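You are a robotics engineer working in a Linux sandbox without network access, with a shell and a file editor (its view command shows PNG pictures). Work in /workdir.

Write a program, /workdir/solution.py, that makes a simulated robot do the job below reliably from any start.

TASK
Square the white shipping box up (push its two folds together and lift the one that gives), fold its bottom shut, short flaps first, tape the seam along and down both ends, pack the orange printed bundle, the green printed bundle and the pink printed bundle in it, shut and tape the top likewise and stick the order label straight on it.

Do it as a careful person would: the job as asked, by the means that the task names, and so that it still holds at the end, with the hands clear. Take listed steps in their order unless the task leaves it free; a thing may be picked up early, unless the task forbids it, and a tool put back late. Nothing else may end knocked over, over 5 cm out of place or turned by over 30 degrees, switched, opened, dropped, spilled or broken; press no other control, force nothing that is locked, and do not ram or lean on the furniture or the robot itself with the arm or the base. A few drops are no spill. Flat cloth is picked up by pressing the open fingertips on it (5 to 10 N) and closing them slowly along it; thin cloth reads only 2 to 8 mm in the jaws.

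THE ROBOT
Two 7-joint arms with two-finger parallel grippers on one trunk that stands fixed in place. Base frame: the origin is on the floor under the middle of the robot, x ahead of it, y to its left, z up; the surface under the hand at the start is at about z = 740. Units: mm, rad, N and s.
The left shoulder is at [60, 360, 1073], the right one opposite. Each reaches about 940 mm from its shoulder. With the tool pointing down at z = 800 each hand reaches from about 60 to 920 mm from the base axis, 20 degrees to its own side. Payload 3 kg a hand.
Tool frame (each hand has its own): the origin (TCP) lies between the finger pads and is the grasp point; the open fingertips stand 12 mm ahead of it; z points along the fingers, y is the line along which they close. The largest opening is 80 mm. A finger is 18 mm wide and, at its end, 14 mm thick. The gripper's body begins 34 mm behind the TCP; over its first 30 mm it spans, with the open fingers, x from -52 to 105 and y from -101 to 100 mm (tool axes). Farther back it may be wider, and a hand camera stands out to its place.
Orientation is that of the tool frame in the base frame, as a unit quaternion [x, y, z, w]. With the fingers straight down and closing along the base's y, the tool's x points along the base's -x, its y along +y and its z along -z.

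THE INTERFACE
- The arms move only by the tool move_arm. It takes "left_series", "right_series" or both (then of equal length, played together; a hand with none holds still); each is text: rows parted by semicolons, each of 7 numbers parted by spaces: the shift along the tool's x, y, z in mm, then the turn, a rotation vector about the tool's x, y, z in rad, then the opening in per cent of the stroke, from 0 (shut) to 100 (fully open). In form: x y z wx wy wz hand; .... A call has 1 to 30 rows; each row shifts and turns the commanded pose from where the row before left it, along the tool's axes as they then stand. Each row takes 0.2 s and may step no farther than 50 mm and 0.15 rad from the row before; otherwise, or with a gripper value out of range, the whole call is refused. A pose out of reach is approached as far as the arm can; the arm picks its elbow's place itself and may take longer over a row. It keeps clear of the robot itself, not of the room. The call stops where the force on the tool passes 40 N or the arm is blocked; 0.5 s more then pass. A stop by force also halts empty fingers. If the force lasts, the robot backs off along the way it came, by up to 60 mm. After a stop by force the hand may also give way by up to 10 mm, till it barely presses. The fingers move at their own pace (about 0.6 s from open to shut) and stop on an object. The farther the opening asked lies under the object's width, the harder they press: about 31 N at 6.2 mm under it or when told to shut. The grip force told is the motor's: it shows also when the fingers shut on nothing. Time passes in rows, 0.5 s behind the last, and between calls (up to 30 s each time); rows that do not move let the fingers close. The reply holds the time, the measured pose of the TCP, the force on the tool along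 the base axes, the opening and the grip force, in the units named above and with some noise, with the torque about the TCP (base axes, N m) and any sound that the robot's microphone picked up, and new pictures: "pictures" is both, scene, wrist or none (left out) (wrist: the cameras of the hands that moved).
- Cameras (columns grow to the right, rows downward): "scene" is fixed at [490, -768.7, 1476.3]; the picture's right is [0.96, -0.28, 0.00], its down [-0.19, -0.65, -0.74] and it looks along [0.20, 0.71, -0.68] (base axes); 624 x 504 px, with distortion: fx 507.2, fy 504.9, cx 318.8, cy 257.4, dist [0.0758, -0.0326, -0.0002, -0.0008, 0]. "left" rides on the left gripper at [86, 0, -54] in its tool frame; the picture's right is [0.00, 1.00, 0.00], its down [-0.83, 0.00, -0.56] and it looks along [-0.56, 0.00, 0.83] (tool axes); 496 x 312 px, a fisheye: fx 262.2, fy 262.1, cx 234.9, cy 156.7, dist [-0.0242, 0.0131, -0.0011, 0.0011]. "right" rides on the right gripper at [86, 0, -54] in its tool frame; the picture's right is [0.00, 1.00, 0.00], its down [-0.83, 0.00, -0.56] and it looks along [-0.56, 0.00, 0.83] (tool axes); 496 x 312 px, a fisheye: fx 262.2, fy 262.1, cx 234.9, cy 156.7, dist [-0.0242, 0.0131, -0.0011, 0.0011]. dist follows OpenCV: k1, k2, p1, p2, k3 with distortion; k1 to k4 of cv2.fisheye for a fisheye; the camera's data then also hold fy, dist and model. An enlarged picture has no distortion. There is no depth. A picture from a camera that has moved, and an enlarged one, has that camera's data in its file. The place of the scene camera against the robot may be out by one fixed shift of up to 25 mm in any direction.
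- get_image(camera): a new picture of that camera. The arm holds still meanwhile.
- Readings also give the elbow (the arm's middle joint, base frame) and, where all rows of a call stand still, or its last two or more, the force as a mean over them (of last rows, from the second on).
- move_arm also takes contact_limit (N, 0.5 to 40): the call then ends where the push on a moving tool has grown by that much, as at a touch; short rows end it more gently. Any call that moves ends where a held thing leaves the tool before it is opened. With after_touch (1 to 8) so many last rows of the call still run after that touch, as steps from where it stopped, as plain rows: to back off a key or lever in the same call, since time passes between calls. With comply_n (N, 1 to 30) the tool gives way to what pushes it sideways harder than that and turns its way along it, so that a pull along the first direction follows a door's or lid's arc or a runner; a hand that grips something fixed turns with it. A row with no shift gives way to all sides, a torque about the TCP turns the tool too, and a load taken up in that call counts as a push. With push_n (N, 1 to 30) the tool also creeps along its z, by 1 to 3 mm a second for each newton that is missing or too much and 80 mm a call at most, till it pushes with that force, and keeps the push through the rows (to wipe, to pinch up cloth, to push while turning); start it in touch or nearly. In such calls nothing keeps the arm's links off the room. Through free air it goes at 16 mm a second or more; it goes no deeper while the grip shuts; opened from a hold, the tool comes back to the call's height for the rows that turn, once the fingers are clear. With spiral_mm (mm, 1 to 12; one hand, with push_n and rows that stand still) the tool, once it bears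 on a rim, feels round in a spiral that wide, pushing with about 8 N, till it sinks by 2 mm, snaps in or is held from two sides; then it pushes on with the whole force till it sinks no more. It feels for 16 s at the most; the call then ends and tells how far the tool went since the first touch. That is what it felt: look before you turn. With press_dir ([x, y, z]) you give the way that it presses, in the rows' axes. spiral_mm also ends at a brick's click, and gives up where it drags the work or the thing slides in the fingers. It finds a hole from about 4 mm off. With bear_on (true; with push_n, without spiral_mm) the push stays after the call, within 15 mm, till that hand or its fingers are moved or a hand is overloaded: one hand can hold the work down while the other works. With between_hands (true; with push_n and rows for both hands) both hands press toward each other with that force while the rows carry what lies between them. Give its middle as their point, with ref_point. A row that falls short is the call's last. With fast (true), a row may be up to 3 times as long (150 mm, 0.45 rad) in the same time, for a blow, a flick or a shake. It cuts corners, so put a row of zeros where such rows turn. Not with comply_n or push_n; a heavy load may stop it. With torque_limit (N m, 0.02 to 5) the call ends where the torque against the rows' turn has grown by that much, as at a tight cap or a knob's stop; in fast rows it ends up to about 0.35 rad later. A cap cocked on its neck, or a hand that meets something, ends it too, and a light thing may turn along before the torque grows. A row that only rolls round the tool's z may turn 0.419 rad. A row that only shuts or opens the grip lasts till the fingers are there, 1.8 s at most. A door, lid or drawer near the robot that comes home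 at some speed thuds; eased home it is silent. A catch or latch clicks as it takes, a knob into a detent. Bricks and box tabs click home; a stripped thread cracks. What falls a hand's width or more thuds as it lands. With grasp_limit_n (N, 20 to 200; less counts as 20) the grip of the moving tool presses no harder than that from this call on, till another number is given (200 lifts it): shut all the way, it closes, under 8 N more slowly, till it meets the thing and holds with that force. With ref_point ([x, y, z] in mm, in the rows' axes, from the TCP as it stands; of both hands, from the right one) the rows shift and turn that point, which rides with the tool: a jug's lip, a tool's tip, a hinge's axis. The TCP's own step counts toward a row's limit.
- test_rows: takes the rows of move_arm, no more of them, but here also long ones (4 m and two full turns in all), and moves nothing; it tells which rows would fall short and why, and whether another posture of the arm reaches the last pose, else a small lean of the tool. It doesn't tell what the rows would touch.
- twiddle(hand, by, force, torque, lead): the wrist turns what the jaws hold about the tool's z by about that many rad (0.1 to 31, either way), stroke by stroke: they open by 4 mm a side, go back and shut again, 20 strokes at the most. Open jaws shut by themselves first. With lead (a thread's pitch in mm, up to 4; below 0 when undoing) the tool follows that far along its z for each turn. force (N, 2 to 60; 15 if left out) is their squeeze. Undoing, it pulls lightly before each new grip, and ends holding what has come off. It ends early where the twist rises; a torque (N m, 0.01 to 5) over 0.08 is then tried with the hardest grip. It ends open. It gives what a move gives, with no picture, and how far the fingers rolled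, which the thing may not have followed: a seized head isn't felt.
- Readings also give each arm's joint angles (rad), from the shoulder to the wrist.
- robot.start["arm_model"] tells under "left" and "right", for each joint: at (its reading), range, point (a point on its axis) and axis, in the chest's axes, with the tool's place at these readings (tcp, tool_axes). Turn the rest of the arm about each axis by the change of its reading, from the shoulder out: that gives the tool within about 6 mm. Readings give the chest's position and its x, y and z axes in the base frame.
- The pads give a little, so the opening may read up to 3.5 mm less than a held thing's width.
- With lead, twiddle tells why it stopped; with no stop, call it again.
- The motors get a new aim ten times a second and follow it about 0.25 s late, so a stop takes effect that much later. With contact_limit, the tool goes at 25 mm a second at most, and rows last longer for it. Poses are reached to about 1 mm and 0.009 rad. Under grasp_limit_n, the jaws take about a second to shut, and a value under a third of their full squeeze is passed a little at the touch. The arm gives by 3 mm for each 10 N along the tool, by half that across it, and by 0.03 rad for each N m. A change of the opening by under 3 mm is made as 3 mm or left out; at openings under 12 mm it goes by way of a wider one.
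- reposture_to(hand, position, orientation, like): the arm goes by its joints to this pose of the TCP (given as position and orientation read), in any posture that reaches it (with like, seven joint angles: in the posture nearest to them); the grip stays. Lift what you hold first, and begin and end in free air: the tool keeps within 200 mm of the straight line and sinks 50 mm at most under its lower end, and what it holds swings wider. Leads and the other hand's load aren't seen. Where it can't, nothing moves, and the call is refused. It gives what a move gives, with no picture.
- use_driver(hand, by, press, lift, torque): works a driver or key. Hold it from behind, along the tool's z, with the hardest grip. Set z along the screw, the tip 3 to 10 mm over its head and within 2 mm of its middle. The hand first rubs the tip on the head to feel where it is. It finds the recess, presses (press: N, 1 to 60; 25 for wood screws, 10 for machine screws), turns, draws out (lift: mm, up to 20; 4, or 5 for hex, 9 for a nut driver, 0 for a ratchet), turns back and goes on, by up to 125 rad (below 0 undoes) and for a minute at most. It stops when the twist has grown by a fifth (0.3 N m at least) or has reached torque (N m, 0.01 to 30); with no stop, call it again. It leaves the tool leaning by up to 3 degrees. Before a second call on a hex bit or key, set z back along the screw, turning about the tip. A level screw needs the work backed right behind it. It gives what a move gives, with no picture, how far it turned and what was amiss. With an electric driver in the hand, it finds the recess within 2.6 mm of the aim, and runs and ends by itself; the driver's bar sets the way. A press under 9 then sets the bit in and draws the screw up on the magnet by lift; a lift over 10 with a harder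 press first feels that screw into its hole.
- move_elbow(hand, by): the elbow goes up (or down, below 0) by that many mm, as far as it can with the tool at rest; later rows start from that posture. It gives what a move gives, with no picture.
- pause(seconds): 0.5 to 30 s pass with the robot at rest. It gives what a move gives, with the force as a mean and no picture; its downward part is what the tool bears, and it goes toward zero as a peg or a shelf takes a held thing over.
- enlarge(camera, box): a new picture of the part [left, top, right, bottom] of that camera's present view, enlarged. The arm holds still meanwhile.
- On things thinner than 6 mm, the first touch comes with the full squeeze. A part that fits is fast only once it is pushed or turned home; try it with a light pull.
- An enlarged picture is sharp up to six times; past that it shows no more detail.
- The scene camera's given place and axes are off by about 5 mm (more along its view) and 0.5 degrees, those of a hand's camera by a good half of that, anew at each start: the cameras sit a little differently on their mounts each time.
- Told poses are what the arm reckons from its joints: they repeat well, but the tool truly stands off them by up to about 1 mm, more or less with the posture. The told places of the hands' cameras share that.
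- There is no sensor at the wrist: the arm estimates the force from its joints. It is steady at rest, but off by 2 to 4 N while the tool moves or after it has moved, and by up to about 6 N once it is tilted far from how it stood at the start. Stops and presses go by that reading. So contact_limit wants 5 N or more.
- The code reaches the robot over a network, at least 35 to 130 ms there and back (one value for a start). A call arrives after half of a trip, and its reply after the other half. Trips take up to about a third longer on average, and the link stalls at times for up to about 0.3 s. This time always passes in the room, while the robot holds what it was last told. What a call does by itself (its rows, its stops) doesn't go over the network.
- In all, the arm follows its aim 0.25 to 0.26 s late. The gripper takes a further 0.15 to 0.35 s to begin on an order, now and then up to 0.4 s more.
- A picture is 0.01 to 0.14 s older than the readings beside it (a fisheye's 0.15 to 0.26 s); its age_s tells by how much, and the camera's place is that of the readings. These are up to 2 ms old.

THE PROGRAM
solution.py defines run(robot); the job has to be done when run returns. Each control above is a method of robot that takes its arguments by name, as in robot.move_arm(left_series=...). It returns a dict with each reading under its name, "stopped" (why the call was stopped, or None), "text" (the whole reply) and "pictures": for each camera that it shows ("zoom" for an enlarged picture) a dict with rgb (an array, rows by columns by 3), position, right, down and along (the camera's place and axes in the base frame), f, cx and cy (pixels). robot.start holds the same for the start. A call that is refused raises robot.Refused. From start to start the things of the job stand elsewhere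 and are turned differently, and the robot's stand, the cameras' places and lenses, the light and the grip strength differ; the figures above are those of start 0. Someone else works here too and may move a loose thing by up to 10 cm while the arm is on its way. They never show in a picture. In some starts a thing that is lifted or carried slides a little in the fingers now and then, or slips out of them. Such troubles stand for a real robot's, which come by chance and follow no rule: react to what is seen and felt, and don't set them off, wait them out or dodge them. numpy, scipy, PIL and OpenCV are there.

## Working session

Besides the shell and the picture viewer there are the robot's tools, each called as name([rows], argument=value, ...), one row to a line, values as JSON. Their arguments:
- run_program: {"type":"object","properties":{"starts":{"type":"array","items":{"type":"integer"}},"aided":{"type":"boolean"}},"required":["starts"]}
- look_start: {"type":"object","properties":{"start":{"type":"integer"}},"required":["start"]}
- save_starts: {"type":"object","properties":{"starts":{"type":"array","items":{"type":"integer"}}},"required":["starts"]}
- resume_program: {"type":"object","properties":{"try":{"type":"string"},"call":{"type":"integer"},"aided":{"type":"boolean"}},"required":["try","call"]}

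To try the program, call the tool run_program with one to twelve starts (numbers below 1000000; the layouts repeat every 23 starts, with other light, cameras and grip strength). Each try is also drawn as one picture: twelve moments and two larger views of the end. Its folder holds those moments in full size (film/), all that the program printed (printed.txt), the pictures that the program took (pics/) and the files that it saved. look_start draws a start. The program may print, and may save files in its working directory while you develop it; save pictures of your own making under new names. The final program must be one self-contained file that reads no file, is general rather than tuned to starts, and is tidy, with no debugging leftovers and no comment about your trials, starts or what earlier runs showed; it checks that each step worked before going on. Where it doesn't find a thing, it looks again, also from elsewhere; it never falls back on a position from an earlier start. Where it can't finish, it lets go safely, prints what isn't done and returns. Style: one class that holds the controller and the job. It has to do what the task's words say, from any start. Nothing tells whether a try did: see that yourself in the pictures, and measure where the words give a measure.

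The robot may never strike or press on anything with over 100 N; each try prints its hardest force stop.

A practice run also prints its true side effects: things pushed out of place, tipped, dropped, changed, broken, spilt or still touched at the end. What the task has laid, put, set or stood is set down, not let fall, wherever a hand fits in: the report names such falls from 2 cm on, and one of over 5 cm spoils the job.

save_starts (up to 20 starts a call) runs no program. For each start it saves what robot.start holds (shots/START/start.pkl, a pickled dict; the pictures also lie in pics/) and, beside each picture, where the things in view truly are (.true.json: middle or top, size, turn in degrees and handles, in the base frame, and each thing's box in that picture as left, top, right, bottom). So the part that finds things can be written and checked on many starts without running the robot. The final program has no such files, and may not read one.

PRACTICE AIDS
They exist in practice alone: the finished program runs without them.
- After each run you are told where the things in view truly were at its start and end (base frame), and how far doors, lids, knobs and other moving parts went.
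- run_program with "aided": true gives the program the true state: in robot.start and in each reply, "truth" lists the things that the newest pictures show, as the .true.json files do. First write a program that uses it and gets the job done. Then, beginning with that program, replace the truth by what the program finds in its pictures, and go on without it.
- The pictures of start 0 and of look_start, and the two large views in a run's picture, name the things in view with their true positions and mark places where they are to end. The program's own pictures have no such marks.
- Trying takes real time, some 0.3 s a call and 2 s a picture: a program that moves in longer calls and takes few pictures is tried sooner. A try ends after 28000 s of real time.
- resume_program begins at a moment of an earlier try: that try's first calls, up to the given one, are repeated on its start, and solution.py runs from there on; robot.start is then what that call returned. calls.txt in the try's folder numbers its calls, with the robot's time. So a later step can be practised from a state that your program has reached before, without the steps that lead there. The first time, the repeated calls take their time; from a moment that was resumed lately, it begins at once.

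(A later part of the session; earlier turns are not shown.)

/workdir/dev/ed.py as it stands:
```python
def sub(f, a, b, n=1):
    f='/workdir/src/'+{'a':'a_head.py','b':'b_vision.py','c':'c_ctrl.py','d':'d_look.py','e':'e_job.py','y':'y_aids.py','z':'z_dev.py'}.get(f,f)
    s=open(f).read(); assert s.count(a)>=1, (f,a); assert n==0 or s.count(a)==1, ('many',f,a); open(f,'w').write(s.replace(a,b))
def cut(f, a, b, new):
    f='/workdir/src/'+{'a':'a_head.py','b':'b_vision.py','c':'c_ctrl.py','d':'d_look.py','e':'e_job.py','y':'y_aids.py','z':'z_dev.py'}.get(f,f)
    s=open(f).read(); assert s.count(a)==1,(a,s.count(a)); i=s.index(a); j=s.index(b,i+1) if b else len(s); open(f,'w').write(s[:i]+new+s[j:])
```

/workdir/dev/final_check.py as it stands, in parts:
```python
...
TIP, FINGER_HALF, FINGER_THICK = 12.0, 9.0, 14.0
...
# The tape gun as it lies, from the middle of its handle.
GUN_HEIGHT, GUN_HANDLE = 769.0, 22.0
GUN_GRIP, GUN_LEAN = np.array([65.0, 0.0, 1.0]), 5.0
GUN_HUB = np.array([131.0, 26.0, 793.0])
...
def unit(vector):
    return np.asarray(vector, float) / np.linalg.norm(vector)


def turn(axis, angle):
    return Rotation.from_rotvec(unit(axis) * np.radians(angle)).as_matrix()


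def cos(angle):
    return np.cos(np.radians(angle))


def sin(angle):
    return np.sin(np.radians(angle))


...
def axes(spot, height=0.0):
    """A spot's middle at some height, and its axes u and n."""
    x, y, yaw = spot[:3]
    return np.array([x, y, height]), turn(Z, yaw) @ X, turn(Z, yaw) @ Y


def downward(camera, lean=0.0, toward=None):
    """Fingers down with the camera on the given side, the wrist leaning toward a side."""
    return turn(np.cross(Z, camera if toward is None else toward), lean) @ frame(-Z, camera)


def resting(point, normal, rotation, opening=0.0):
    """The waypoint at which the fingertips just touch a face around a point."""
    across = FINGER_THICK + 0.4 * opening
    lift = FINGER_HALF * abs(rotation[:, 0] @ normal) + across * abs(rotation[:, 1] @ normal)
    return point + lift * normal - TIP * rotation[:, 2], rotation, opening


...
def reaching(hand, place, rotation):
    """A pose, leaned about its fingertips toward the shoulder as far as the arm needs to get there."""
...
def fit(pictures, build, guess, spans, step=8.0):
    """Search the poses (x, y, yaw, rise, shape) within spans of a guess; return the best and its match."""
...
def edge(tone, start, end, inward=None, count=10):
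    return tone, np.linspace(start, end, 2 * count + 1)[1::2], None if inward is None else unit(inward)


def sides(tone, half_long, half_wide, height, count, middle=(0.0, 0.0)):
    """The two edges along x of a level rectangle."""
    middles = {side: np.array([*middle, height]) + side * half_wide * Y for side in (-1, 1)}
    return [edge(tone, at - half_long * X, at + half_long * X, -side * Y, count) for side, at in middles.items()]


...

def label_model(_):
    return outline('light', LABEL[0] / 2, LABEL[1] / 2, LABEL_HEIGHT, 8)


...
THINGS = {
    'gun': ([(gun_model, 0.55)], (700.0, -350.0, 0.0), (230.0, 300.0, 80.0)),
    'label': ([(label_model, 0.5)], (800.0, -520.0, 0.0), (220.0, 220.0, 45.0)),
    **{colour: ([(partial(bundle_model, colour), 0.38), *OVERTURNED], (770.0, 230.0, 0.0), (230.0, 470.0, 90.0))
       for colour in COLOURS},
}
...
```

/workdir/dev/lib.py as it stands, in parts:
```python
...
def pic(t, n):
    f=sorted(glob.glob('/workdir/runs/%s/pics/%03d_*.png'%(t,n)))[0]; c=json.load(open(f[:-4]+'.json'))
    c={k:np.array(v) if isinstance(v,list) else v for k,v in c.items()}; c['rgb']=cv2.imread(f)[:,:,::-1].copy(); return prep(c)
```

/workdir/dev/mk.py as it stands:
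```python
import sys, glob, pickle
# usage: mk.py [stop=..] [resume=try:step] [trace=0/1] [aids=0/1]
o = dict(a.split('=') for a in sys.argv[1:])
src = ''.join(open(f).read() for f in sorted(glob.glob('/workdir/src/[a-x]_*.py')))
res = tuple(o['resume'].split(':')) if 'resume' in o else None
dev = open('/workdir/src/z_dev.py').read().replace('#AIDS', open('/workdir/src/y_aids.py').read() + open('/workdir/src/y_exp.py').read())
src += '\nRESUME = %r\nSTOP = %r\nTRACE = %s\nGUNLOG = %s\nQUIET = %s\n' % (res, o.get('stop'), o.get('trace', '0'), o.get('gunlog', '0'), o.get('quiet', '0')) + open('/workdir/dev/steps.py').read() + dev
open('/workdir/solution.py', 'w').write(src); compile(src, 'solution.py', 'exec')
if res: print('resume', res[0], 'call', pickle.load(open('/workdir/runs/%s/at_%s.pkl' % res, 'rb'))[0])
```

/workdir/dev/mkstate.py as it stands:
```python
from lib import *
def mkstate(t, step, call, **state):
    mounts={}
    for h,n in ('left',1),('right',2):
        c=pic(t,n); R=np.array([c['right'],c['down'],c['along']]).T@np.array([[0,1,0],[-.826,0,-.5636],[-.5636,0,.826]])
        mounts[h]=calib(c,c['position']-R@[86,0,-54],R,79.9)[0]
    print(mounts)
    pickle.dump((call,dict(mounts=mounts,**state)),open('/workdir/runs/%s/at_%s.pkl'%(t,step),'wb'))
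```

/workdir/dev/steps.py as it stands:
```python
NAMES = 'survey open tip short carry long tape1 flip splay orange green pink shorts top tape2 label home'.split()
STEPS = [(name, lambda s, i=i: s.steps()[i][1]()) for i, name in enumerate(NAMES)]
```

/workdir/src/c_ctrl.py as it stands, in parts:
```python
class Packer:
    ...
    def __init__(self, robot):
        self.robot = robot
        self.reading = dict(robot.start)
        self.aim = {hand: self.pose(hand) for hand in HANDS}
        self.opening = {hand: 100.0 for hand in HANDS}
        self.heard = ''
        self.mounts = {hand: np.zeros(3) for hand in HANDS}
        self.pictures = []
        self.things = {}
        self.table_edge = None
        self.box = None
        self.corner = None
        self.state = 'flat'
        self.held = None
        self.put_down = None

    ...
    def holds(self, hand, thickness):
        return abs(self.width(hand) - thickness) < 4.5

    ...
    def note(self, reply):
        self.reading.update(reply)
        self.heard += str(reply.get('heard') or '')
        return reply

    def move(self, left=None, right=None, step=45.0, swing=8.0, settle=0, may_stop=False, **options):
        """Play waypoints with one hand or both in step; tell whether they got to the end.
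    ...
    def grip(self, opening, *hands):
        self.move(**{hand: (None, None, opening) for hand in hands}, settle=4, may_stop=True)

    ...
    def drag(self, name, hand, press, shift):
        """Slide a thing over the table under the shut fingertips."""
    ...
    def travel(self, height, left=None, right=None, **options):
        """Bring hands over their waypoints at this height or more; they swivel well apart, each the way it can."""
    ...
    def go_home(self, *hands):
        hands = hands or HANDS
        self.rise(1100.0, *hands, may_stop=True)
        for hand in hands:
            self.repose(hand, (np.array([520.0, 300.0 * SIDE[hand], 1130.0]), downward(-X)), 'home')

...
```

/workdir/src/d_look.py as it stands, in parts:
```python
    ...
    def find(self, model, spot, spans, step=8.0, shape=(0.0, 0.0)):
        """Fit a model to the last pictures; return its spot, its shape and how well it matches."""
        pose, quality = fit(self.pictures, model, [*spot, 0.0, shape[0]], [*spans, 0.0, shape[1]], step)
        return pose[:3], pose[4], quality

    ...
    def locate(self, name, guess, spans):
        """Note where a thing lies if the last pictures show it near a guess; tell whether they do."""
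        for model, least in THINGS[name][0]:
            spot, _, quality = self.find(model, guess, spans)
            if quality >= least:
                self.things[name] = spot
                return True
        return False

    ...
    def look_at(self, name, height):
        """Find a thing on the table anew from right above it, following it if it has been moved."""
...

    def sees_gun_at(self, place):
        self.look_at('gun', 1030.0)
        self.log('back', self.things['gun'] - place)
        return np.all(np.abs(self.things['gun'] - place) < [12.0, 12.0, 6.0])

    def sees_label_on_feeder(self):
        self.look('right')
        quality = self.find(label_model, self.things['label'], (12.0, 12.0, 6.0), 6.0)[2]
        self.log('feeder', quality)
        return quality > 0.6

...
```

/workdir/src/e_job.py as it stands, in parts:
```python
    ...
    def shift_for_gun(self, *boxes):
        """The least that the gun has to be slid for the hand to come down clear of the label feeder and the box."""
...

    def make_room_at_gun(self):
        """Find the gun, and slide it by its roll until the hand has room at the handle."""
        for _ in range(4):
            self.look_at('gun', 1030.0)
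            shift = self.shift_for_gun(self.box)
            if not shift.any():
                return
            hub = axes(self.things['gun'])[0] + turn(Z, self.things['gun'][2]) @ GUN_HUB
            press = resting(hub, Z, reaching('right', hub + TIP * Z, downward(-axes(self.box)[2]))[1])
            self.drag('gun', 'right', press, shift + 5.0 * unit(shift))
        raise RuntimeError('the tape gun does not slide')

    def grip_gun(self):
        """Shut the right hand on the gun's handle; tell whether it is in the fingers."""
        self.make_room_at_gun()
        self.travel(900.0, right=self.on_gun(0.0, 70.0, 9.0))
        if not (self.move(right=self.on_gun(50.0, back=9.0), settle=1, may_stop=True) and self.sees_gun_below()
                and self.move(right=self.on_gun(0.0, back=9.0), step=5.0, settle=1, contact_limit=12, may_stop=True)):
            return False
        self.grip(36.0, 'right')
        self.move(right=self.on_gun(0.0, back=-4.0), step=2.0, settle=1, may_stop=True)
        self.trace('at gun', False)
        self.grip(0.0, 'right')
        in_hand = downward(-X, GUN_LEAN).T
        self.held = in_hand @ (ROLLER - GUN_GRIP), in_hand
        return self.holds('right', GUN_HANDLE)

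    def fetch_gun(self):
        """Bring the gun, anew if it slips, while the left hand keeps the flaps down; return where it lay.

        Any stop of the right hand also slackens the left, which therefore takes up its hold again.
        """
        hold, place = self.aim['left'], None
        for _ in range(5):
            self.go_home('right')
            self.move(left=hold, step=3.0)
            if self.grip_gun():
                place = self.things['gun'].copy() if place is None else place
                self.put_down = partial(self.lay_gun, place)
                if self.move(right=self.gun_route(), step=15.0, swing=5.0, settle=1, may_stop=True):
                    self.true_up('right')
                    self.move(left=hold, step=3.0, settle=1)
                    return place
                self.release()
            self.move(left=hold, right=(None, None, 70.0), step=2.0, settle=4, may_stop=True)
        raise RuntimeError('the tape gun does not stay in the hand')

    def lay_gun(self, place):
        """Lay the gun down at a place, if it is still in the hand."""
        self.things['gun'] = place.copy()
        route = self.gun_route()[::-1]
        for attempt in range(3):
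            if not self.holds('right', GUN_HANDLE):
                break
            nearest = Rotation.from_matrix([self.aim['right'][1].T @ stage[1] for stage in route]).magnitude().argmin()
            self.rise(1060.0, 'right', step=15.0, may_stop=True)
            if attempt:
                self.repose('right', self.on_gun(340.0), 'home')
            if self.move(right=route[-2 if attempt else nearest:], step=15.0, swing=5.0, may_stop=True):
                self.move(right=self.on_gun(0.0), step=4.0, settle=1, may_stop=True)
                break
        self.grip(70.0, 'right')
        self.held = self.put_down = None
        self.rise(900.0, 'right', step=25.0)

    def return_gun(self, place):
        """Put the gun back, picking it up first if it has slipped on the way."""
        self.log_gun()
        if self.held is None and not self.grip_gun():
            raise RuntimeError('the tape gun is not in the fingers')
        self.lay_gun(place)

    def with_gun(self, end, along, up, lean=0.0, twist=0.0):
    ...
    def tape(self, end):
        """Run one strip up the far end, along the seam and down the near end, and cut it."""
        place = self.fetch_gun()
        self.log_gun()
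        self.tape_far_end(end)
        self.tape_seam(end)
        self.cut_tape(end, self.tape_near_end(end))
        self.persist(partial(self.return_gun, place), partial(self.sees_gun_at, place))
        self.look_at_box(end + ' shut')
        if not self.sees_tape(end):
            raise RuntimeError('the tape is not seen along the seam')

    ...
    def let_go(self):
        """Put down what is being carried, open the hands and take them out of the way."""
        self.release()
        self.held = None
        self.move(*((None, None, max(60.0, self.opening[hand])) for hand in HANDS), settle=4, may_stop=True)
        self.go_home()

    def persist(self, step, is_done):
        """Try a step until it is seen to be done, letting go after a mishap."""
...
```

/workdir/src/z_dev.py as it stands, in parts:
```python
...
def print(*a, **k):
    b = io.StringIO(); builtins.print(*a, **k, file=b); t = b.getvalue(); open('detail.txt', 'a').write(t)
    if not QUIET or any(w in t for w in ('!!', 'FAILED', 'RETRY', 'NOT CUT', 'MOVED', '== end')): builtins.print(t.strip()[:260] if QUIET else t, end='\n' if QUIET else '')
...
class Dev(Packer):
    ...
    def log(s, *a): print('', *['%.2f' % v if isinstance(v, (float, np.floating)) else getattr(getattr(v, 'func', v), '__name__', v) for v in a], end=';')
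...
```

View /workdir/pics/m.png

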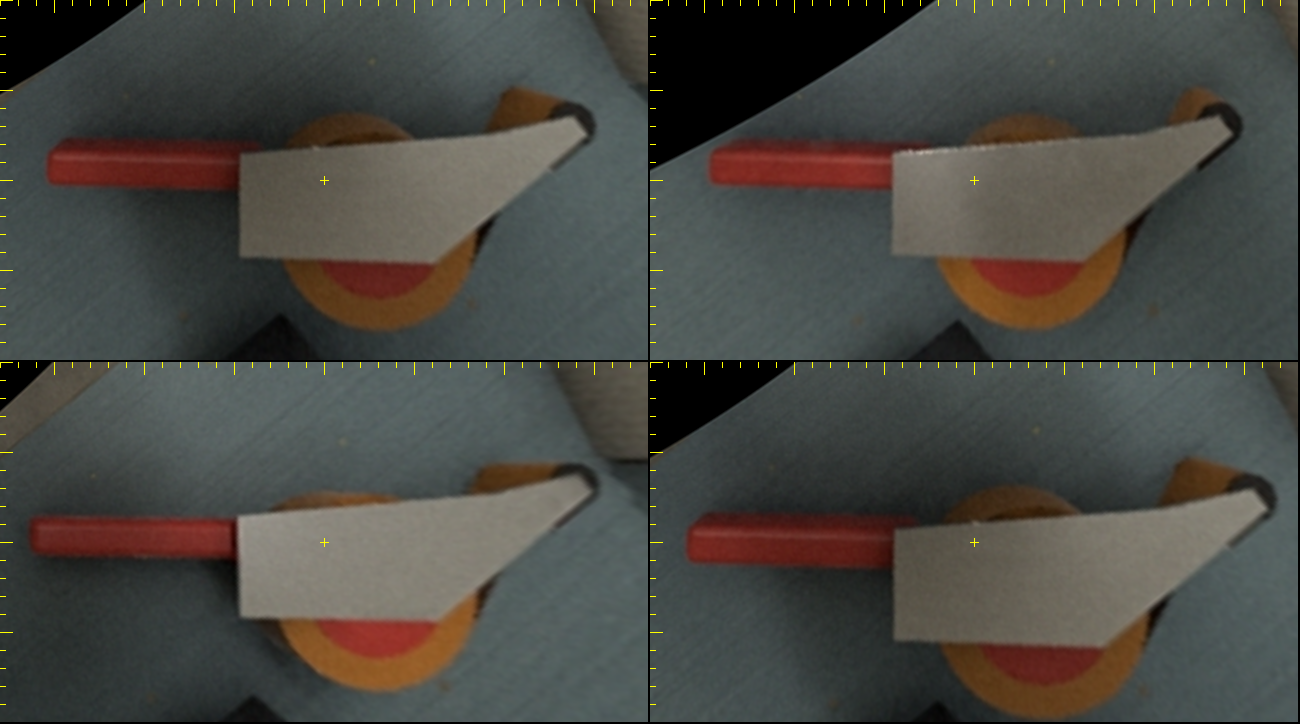

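```bash
cd /workdir && cat > dev/tmp_e.py <<'E'
from ed import *
sub('b','''def label_model(_):''','''def overturned_gun_model(_):
    """The handle, and what the side plate leaves to be seen of the hub and the roll."""
    hub, around = GUN_HUB * [1, -1, 1], np.array([turn(Z, angle) @ X for angle in range(222, 320, 12)])
    return (sides('red', 48.0, 11.5, 774.0, 8, (-3.0, 0.0))
            + [('red', hub + 38.0 * around, -around), ('tape', hub + 57.0 * around, -around),
               edge('red', hub - 19.5 * Y - 25.0 * X, hub - 19.5 * Y + 25.0 * X, -Y, 6)])


def label_model(_):''')
sub('b','''([(gun_model, 0.55)], ''','''([(gun_model, 0.55), (overturned_gun_model, 0.6)], ''')
sub('c','''        self.things = {}
''','''        self.things = {}
        self.overturned = {}
        self.gun_place = None
''')
sub('d','''        for model, least in THINGS[name][0]:
            spot, _, quality = self.find(model, guess, spans)
            if quality >= least:
                self.things[name] = spot
''','''        for way, (model, least) in enumerate(THINGS[name][0]):
            spot, _, quality = self.find(model, guess, spans)
            if quality >= least:
                self.things[name], self.overturned[name] = spot, way > 0
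''')
cut('d','    def sees_gun_at(','    def sees_label_on_feeder','''    def sees_gun_back(self):
        self.look_at('gun', 1030.0)
        self.log('back', self.things['gun'] - self.gun_place)
        return not self.overturned['gun'] and np.all(np.abs(self.things['gun'] - self.gun_place) < [12.0, 12.0, 6.0])

''')
cut('e','    def make_room_at_gun','    def grip_gun','''    def right_gun(self):
        """Turn the fallen gun over: held by the handle's end, it swings through between the jaws."""
        def on_end(spot, camera, up, ahead=0.0, lean=0.0):
            centre, u, _ = axes(spot, GUN_HEIGHT + up)
            return centre + (ahead - 42.0) * u, downward(camera * u, lean)

        fallen, place = self.things['gun'], self.gun_place
        self.travel(900.0, right=(*on_end(fallen, -1, 0.0), 70.0))
        self.move(right=on_end(fallen, -1, 60.0))
        self.move(right=on_end(fallen, -1, 0.0), step=5.0, settle=1, contact_limit=12)
        self.grip(0.0, 'right')
        if not self.holds('right', GUN_HANDLE):
            raise RuntimeError('the tape gun is not in the fingers')
        self.trace('end')
        self.move(right=on_end(fallen, -1, 380.0, 60.0), step=12.0, settle=1)
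        self.trace('hung')
        self.move(right=on_end(place, -1, 380.0, 60.0, 55.0), step=15.0, swing=5.0, settle=2)
        self.trace('leaned')
        self.travel(1100.0, right=on_end(place, 1, 380.0, 150.0), step=15.0, swing=6.0)
        self.trace('turned')
        self.move(right=[on_end(place, 1, GUN_SWING * sin(angle), GUN_SWING * (1 - cos(angle)))
                         for angle in range(70, -1, -10)], step=10.0, settle=1)
        self.trace('laid')
        self.grip(70.0, 'right')
        self.things['gun'] = place.copy()

    def make_room_at_gun(self):
        """Find the gun, right it, and slide it by its roll until the hand has room at the handle."""
        for _ in range(5):
            self.look_at('gun', 1030.0)
            if self.overturned['gun']:
                self.right_gun()
                continue
            shift = self.shift_for_gun(self.box)
            if not shift.any():
                return
            hub = axes(self.things['gun'])[0] + turn(Z, self.things['gun'][2]) @ GUN_HUB
            press = resting(hub, Z, reaching('right', hub + TIP * Z, downward(-axes(self.box)[2]))[1])
            self.drag('gun', 'right', press, shift + 5.0 * unit(shift))
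        raise RuntimeError('the tape gun cannot be laid ready')

''')
sub('a','''GUN_HEIGHT, GUN_HANDLE = 769.0, 22.0''','''GUN_HEIGHT, GUN_HANDLE, GUN_SWING = 769.0, 22.0, 289.0''')
sub('e','''keeps the flaps down; return where it lay.
''','''keeps the flaps down.
''')
sub('e','''        hold, place = self.aim['left'], None
        for _ in range(5):
            self.go_home('right')
            self.move(left=hold, step=3.0)
            if self.grip_gun():
                place = self.things['gun'].copy() if place is None else place
                self.put_down = partial(self.lay_gun, place)
''','''        hold, self.gun_place, lifted = self.aim['left'], self.things['gun'], False
        for _ in range(5):
            self.go_home('right')
            self.move(left=hold, step=3.0)
            if self.grip_gun():
                self.gun_place = self.gun_place if lifted else self.things['gun']
                self.put_down, lifted = self.lay_gun, True
''')
sub('e','''                    self.move(left=hold, step=3.0, settle=1)
                    return place''','''                    self.move(left=hold, step=3.0, settle=1)
                    return''')
sub('e','''    def lay_gun(self, place):
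        """Lay the gun down at a place, if it is still in the hand."""
        self.things['gun'] = place.copy()
''','''    def lay_gun(self):
        """Lay the gun down at its place, if it is still in the hand."""
        self.things['gun'] = self.gun_place
''')
sub('e','''        self.things['gun'] = place.copy()

    def make_room''','''        self.things['gun'] = place

    def make_room''')
sub('e','def return_gun(self, place):','def return_gun(self):')
sub('e','        self.lay_gun(place)\n','        self.lay_gun()\n')
sub('e','        place = self.fetch_gun()\n','        self.fetch_gun()\n')
sub('e','''        self.persist(partial(self.return_gun, place), partial(self.sees_gun_at, place))
''','''        try:
            self.persist(self.return_gun, self.sees_gun_back)
        except RuntimeError as error:
            print('Could not put the tape gun back: %s.' % error)
            self.let_go()
''')
E
cd dev; python3 tmp_e.py; cat > tmp_a.py <<'E'
from mkstate import *
t='108_start55'
for n in 173,178,180,182,110,119:
    c=pic(t,n)
    print(n,[(fit([c],m,[650,-350,0,0,0],[136,136,80,0,0])) for m in (gun_model,overturned_gun_model)])
mkstate(t,'tape1',143,box=np.array([658.,-30,-12.]),corner=913.7,state='half shut',table_edge=525.,opening={'left':20.,'right':70.},things={'gun':np.array([632.,-319,3]),'label':np.array([773.,-465,0])},gun_place=np.array([632.,-319,3]))
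E
python3 tmp_a.py; cd ..; cat > src/y_exp.py <<'E'
def probe(s):
    tr = s.trace
    def trace(tag, pic=None):
        s.T = {}; s.note(s.robot.get_image(camera='scene')); tr(tag, True); t = s.T.get('red tape gun')
        if t: print('     gun', t['handles'][0], t['centre'], t['yaw'], t['tilt'])
    s.trace = trace
    s.make_room_at_gun()
STEPS[NAMES.index('tape1')] = ('tape1', probe)
E
python3 dev/mk.py resume=108_start55:tape1 stop=flip
```

```text
173 [(array([ 613.  , -408.4 ,   49.75,    0.  ,    0.  ]), np.float64(0.4919140338897705)), (array([ 615.6 , -404.8 ,   50.14,    0.  ,    0.  ]), np.float64(0.9637031555175781))]
178 [(array([ 613.  , -404.  ,   48.92,    0.  ,    0.  ]), np.float64(0.4320953369140625)), (array([ 614.  , -402.4 ,   49.23,    0.  ,    0.  ]), np.float64(0.8980844497680665))]
180 [(array([ 612.6 , -409.  ,   50.57,    0.  ,    0.  ]), np.float64(0.4938373565673828)), (array([ 616.  , -404.6 ,   50.59,    0.  ,    0.  ]), np.float64(0.9717288970947265))]
182 [(array([ 613.  , -412.  ,   50.33,    0.  ,    0.  ]), np.float64(0.49848427772521975)), (array([ 616. , -408. ,   51.5,    0. ,    0. ]), np.float64(0.9768491744995117))]
110 [(array([ 653.  , -345.  ,    2.32,    0.  ,    0.  ]), np.float64(0.9952972412109375)), (array([ 653.6 , -344.  ,   25.22,    0.  ,    0.  ]), np.float64(0.4389811992645264))]
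119 [(array([ 633.4 , -316.  ,    2.49,    0.  ,    0.  ]), np.float64(0.9955202102661133)), (array([ 629.  , -314.6 ,   25.45,    0.  ,    0.  ]), np.float64(0.43108224868774414))]
{'left': array([-0.11,  0.8 ,  4.78]), 'right': array([-0.89, -3.95, -2.81])}
resume 108_start55 call 143
```

resume_program(try="108_start55", call=143, aided=true)

```text
start 55: the program crashed; ended at 491 s after 41 calls; force stops 0; side effects: none; picture: runs/113_start55/film.png
truly, at the start (base frame, mm): orange printed bundle middle [728.0, 265.0, 754.0], turned 1.0 degrees; white shipping box inside top [663.0, 70.0, 823.0], turned -90.0 degrees; green printed bundle middle [734.0, 340.0, 754.0], turned -1.0 degrees; pink printed bundle middle [740.0, 415.0, 754.0], turned 0.0 degrees; order label middle [773.0, -465.0, 815.0], turned -90.0 degrees; white shipping box back bottom flap middle [617.0, -90.0, 751.0], turned to 0.0 degrees (shut 90.0, open 0.0); white shipping box right bottom flap middle [621.0, -145.0, 745.0], turned to -0.0 degrees (shut 90.0, open 0.0); white shipping box back wall middle [703.0, -90.0, 751.0], turned to 178.0 degrees (shut 90.0, open 0.0); white shipping box right wall middle [703.0, -145.0, 745.0], turned to 2.0 degrees (shut 90.0, open 0.0); white shipping box back top flap middle [789.0, -90.0, 751.0], turned to 0.0 degrees (shut 90.0, open 0.0); white shipping box right top flap middle [785.0, -145.0, 745.0], turned to -0.0 degrees (shut 90.0, open 0.0); white shipping box front bottom flap middle [617.0, 70.0, 742.0], turned to 0.0 degrees (shut 90.0, open 0.0); red tape gun middle [742.0, -326.0, 769.0], turned 2.0 degrees; white shipping box left bottom flap middle [621.0, 125.0, 748.0], turned to 0.0 degrees (shut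 90.0, open 0.0); white shipping box front top flap middle [789.0, 70.0, 742.0], turned to 0.0 degrees (shut 90.0, open 0.0); white shipping box left wall middle [703.0, 125.0, 748.0], turned to 2.0 degrees (shut 90.0, open 0.0)
truly, at the end (base frame, mm): white shipping box middle [642.0, -110.0, 866.0], turned -12.0 degrees; orange printed bundle middle [728.0, 265.0, 754.0], turned 1.0 degrees; white shipping box inside top [658.0, -30.0, 906.0], turned -12.0 degrees; green printed bundle middle [734.0, 340.0, 754.0], turned -1.0 degrees; pink printed bundle middle [740.0, 415.0, 754.0], turned 0.0 degrees; order label middle [773.0, -465.0, 815.0], turned -90.0 degrees; white shipping box front bottom flap middle [650.0, -70.0, 913.0], turned to 88.6 degrees (shut 90.0, open 0.0); red tape gun middle [715.0, -302.0, 769.0], turned 4.0 degrees; white shipping box front top flap middle [642.0, -110.0, 780.0], turned to 0.7 degrees (shut 90.0, open 0.0); label feeder middle [799.0, -465.0, 777.0], turned -90.0 degrees; white shipping box left bottom flap middle [564.0, -11.0, 906.0], turned to 92.7 degrees (shut 90.0, open 0.0); white shipping box back bottom flap middle [667.0, 10.0, 913.0], turned to 88.9 degrees (shut 90.0, open 0.0); white shipping box left wall middle [524.0, -2.0, 866.0], turned to 90.0 degrees (shut 90.0, open 0.0); white shipping box back wall middle [675.0, 50.0, 866.0], turned to 90.0 degrees (shut 90.0, open 0.0); white shipping box left top flap middle [524.0, -2.0, 784.0], turned to 0.0 degrees (shut 90.0, open 0.0)
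truly, parts that move: white shipping box back bottom flap turns from 90 (shut) to 0 (open) degrees: 0 at the start, -0.1 to 90.5 on the way, 88.9 at the end; white shipping box right bottom flap turns from 90 (shut) to 0 (open) degrees: -0 at the start, -0 to 152.9 on the way, 93 at the end; white shipping box back wall turns from 90 (shut) to 0 (open) degrees: 178 at the start, 45 to 178 on the way, 90 at the end; white shipping box right wall turns from 90 (shut) to 0 (open) degrees: 2 at the start, 2 to 135 on the way, 90 at the end; white shipping box back top flap turns from 90 (shut) to 0 (open) degrees: 0 at the start, -0.1 to 1 on the way, 1 at the end; white shipping box right top flap turns from 90 (shut) to 0 (open) degrees: -0 at the start, -0 to -0 on the way, -0 at the end; white shipping box front bottom flap turns from 90 (shut) to 0 (open) degrees: 0 at the start, -0.1 to 90.5 on the way, 88.6 at the end; white shipping box left bottom flap turns from 90 (shut) to 0 (open) degrees: 0 at the start, 0 to 152.6 on the way, 92.7 at the end
== tape1 143
   gun v2 0.50 0.97 e[-2 -1  0] MOVED [-21.  -88.6  48.2]
end #154 t=423 L[ 520 300 1130] f[-1.2 -1.2 0.9] w16 j0.0,1.2,0.1 R[ 585 -441 769] f[-0.3 -0.6 1.3] w22 j0.0,0.4,-1.1 
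      BOX[642, -110, 866] y-12 t90 Bw=90 bbf=89 fbf=89 ftf=1 lbf=93 ltf=0 lw=90 rtf=-0
     gun [613.0, -407.0, 761.0] [685.0, -346.0, 767.0] 51.0 176
hung #158 t=431 L[ 520 300 1130] f[-0.2 -0.9 2. ] w16 j0.0,1.2,0.1 R[ 622 -393 1148] f[ 1.2 0. -3.4] w22 j-0.0,1.3,-1.0 
      BOX[642, -110, 866] y-12 t90 Bw=90 bbf=89 fbf=89 lbf=93 lw=90 rbf=93
     gun [634.0, -378.0, 1106.0] [684.0, -343.0, 1034.0] 51.0 129
leaned #161 t=436 L[ 520 300 1130] f[ 0.2 -2.1 1.1] w16 j0.0,1.2,0.1 R[ 650 -319 1148] f[ 0. -0.8 -0.7] w22 j0.5,-0.1,-0.4 
      BOX[642, -110, 866] y-12 t90 Bw=90 bbf=89 fbf=89 ftf=1 lbf=93 lw=90 rw=90
     gun [668.0, -317.0, 1102.0] [724.0, -332.0, 1027.0] 3.0 127
turned #165 t=445 L[ 520 300 1130] f[ 0.1 -0.5 1.4] w16 j0.0,1.2,0.1 R[ 740 -312 1148] f[-0.7 -0.2 -2.9] w22 j-0.0,1.4,-3.1 
      BOX[642, -110, 866] y-12 t90 Bw=90 bbf=89 fbf=89 ftf=1 lbf=93 lw=90 rbf=93 rw=90
     gun [767.0, -311.0, 1108.0] [797.0, -293.0, 1019.0] 1.0 71
laid #169 t=459 L[ 520 300 1130] f[ 0.2 -1.1 1.2] w16 j0.0,1.2,0.1 R[ 591 -322 769] f[1.2 1.5 0.2] w22 j-0.0,0.3,-3.1 
      BOX[642, -110, 866] y-12 t90 fbf=89 ftf=1 lbf=93 ltf=0 lw=90 rbf=93 rtf=-0 rw=90
     gun [641.0, -320.0, 779.0] [733.0, -297.0, 775.0] 3.0 3
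   gun v8 1.00 e[0 0 1] 
dragged #180 t=485 L[ 520 300 1130] f[ 0.7 -0.8 1.4] w16 j0.0,1.2,0.1 R[ 752 -290 810] f[ 3.1 -0.6 6.4] w0 j-0.1,0.8,-1.2 
      BOX[642, -110, 866] y-12 t90 Bw=90 bbf=89 btf=1 fbf=89 ftf=1 lbf=93 ltf=0 lw=90
     gun [624.0, -327.0, 769.0] [715.0, -302.0, 769.0] 4.0 0
   gun v10 1.00 e[0 0 1] 
Traceback (most recent call last):
  File "solution.py", line 1807, in run
    pickle.dump((p.robot.n, {k: v for k, v in p.__dict__.items() if k not in ('robot', 'pictures', 'put_down')}), open('at_%s.pkl' % name, 'wb'))
    ~~~~~~~~~~~^^^^^^^^^^^^^^^^^^^^^^^^^^^^^^^^^^^^^^^^^^^^^^^^^^^^^^^^^^^^^^^^^^^^^^^^^^^^^^^^^^^^^^^^^^^^^^^^^^^^^^^^^^^^^^^^^^^^^^^^^^^^^^^^^^
AttributeError: Can't get local object 'probe.<locals>.trace'
```

```bash
cd /workdir && ls -la src dev && wc -l src/*.py
```

```text
dev:
total 664
drwxr-xr-x 2 agent agent   4096 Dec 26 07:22 .
drwxr-xr-x 9 agent agent   4096 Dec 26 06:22 ..
-rw-r--r-- 1 agent agent 128480 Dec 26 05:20 R.pkl
-rw-r--r-- 1 agent agent  14013 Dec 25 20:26 base.py
-rw-r--r-- 1 agent agent   1155 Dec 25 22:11 c1.py
-rw-r--r-- 1 agent agent   2751 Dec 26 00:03 dry.py
-rw-r--r-- 1 agent agent    608 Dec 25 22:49 ed.py
-rw-r--r-- 1 agent agent    842 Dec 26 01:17 ends.py
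-rw-r--r-- 1 agent agent    672 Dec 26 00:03 final.py
-rw-r--r-- 1 agent agent  78948 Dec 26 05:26 final_100.py
-rw-r--r-- 1 agent agent  80523 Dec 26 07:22 final_108.py
-rw-r--r-- 1 agent agent  80451 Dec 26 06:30 final_check.py
-rw-r--r-- 1 agent agent  78546 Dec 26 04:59 final_old.py
-rw-r--r-- 1 agent agent    501 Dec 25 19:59 k1.py
-rw-r--r-- 1 agent agent   2192 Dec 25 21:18 k2.py
-rw-r--r-- 1 agent agent   1322 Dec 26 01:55 k20.py
-rw-r--r-- 1 agent agent    345 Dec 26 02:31 k21.py
-rw-r--r-- 1 agent agent    464 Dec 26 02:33 k22.py
-rw-r--r-- 1 agent agent   1790 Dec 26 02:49 k23.py
-rw-r--r-- 1 agent agent   1654 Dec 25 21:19 k3.py
-rw-r--r-- 1 agent agent   1459 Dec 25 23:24 k4.py
-rw-r--r-- 1 agent agent    689 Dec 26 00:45 k5.py
-rw-r--r-- 1 agent agent   1119 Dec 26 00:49 k6.py
-rw-r--r-- 1 agent agent   1509 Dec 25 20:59 lay.py
-rw-r--r-- 1 agent agent   7595 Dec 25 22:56 layouts.pkl
-rw-r--r-- 1 agent agent    601 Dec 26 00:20 lg.py
-rw-r--r-- 1 agent agent   3509 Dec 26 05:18 lib.py
-rw-r--r-- 1 agent agent    812 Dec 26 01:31 mk.py
-rw-r--r-- 1 agent agent    412 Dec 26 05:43 mkstate.py
-rw-r--r-- 1 agent agent    706 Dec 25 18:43 mont.py
-rw-r--r-- 1 agent agent    606 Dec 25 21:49 pk.py
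-rw-r--r-- 1 agent agent    675 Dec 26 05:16 show.py
-rw-r--r-- 1 agent agent    197 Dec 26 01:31 steps.py
-rw-r--r-- 1 agent agent    672 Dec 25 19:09 t1.py
-rw-r--r-- 1 agent agent    518 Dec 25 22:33 t10.py
-rw-r--r-- 1 agent agent    483 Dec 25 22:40 t11.py
-rw-r--r-- 1 agent agent    304 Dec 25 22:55 t12.py
-rw-r--r-- 1 agent agent    456 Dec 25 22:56 t13.py
-rw-r--r-- 1 agent agent    769 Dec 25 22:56 t14.py
-rw-r--r-- 1 agent agent   1096 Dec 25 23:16 t15.py
-rw-r--r-- 1 agent agent   1211 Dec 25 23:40 t16.py
-rw-r--r-- 1 agent agent    809 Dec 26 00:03 t17.py
-rw-r--r-- 1 agent agent    320 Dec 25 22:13 t2.py
-rw-r--r-- 1 agent agent    901 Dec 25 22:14 t3.py
-rw-r--r-- 1 agent agent    976 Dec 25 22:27 t4.py
-rw-r--r-- 1 agent agent    687 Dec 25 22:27 t5.py
-rw-r--r-- 1 agent agent    461 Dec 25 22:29 t6.py
-rw-r--r-- 1 agent agent    700 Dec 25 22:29 t7.py
-rw-r--r-- 1 agent agent   1746 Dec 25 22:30 t8.py
-rw-r--r-- 1 agent agent   1445 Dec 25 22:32 t9.py
-rw-r--r-- 1 agent agent    429 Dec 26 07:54 tmp_a.py
-rw-r--r-- 1 agent agent   5769 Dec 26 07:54 tmp_e.py
-rw-r--r-- 1 agent agent    439 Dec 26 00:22 y_exp_ends.py
-rw-r--r-- 1 agent agent   1818 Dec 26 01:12 y_exp_head.py

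src:
total 120
drwxr-xr-x 2 agent agent  4096 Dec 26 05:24 .
drwxr-xr-x 9 agent agent  4096 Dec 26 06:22 ..
-rw-r--r-- 1 agent agent  6891 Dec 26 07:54 a_head.py
-rw-r--r-- 1 agent agent 12944 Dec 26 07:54 b_vision.py
-rw-r--r-- 1 agent agent  9540 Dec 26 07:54 c_ctrl.py
-rw-r--r-- 1 agent agent 10152 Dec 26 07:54 d_look.py
-rw-r--r-- 1 agent agent 46484 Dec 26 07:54 e_job.py
-rw-r--r-- 1 agent agent  3654 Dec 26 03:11 y_aids.py
-rw-r--r-- 1 agent agent   340 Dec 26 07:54 y_exp.py
-rw-r--r-- 1 agent agent  4917 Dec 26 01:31 z_dev.py
  163 src/a_head.py
  264 src/b_vision.py
  182 src/c_ctrl.py
  200 src/d_look.py
  865 src/e_job.py
   49 src/y_aids.py
    8 src/y_exp.py
   75 src/z_dev.py
 1806 total
```

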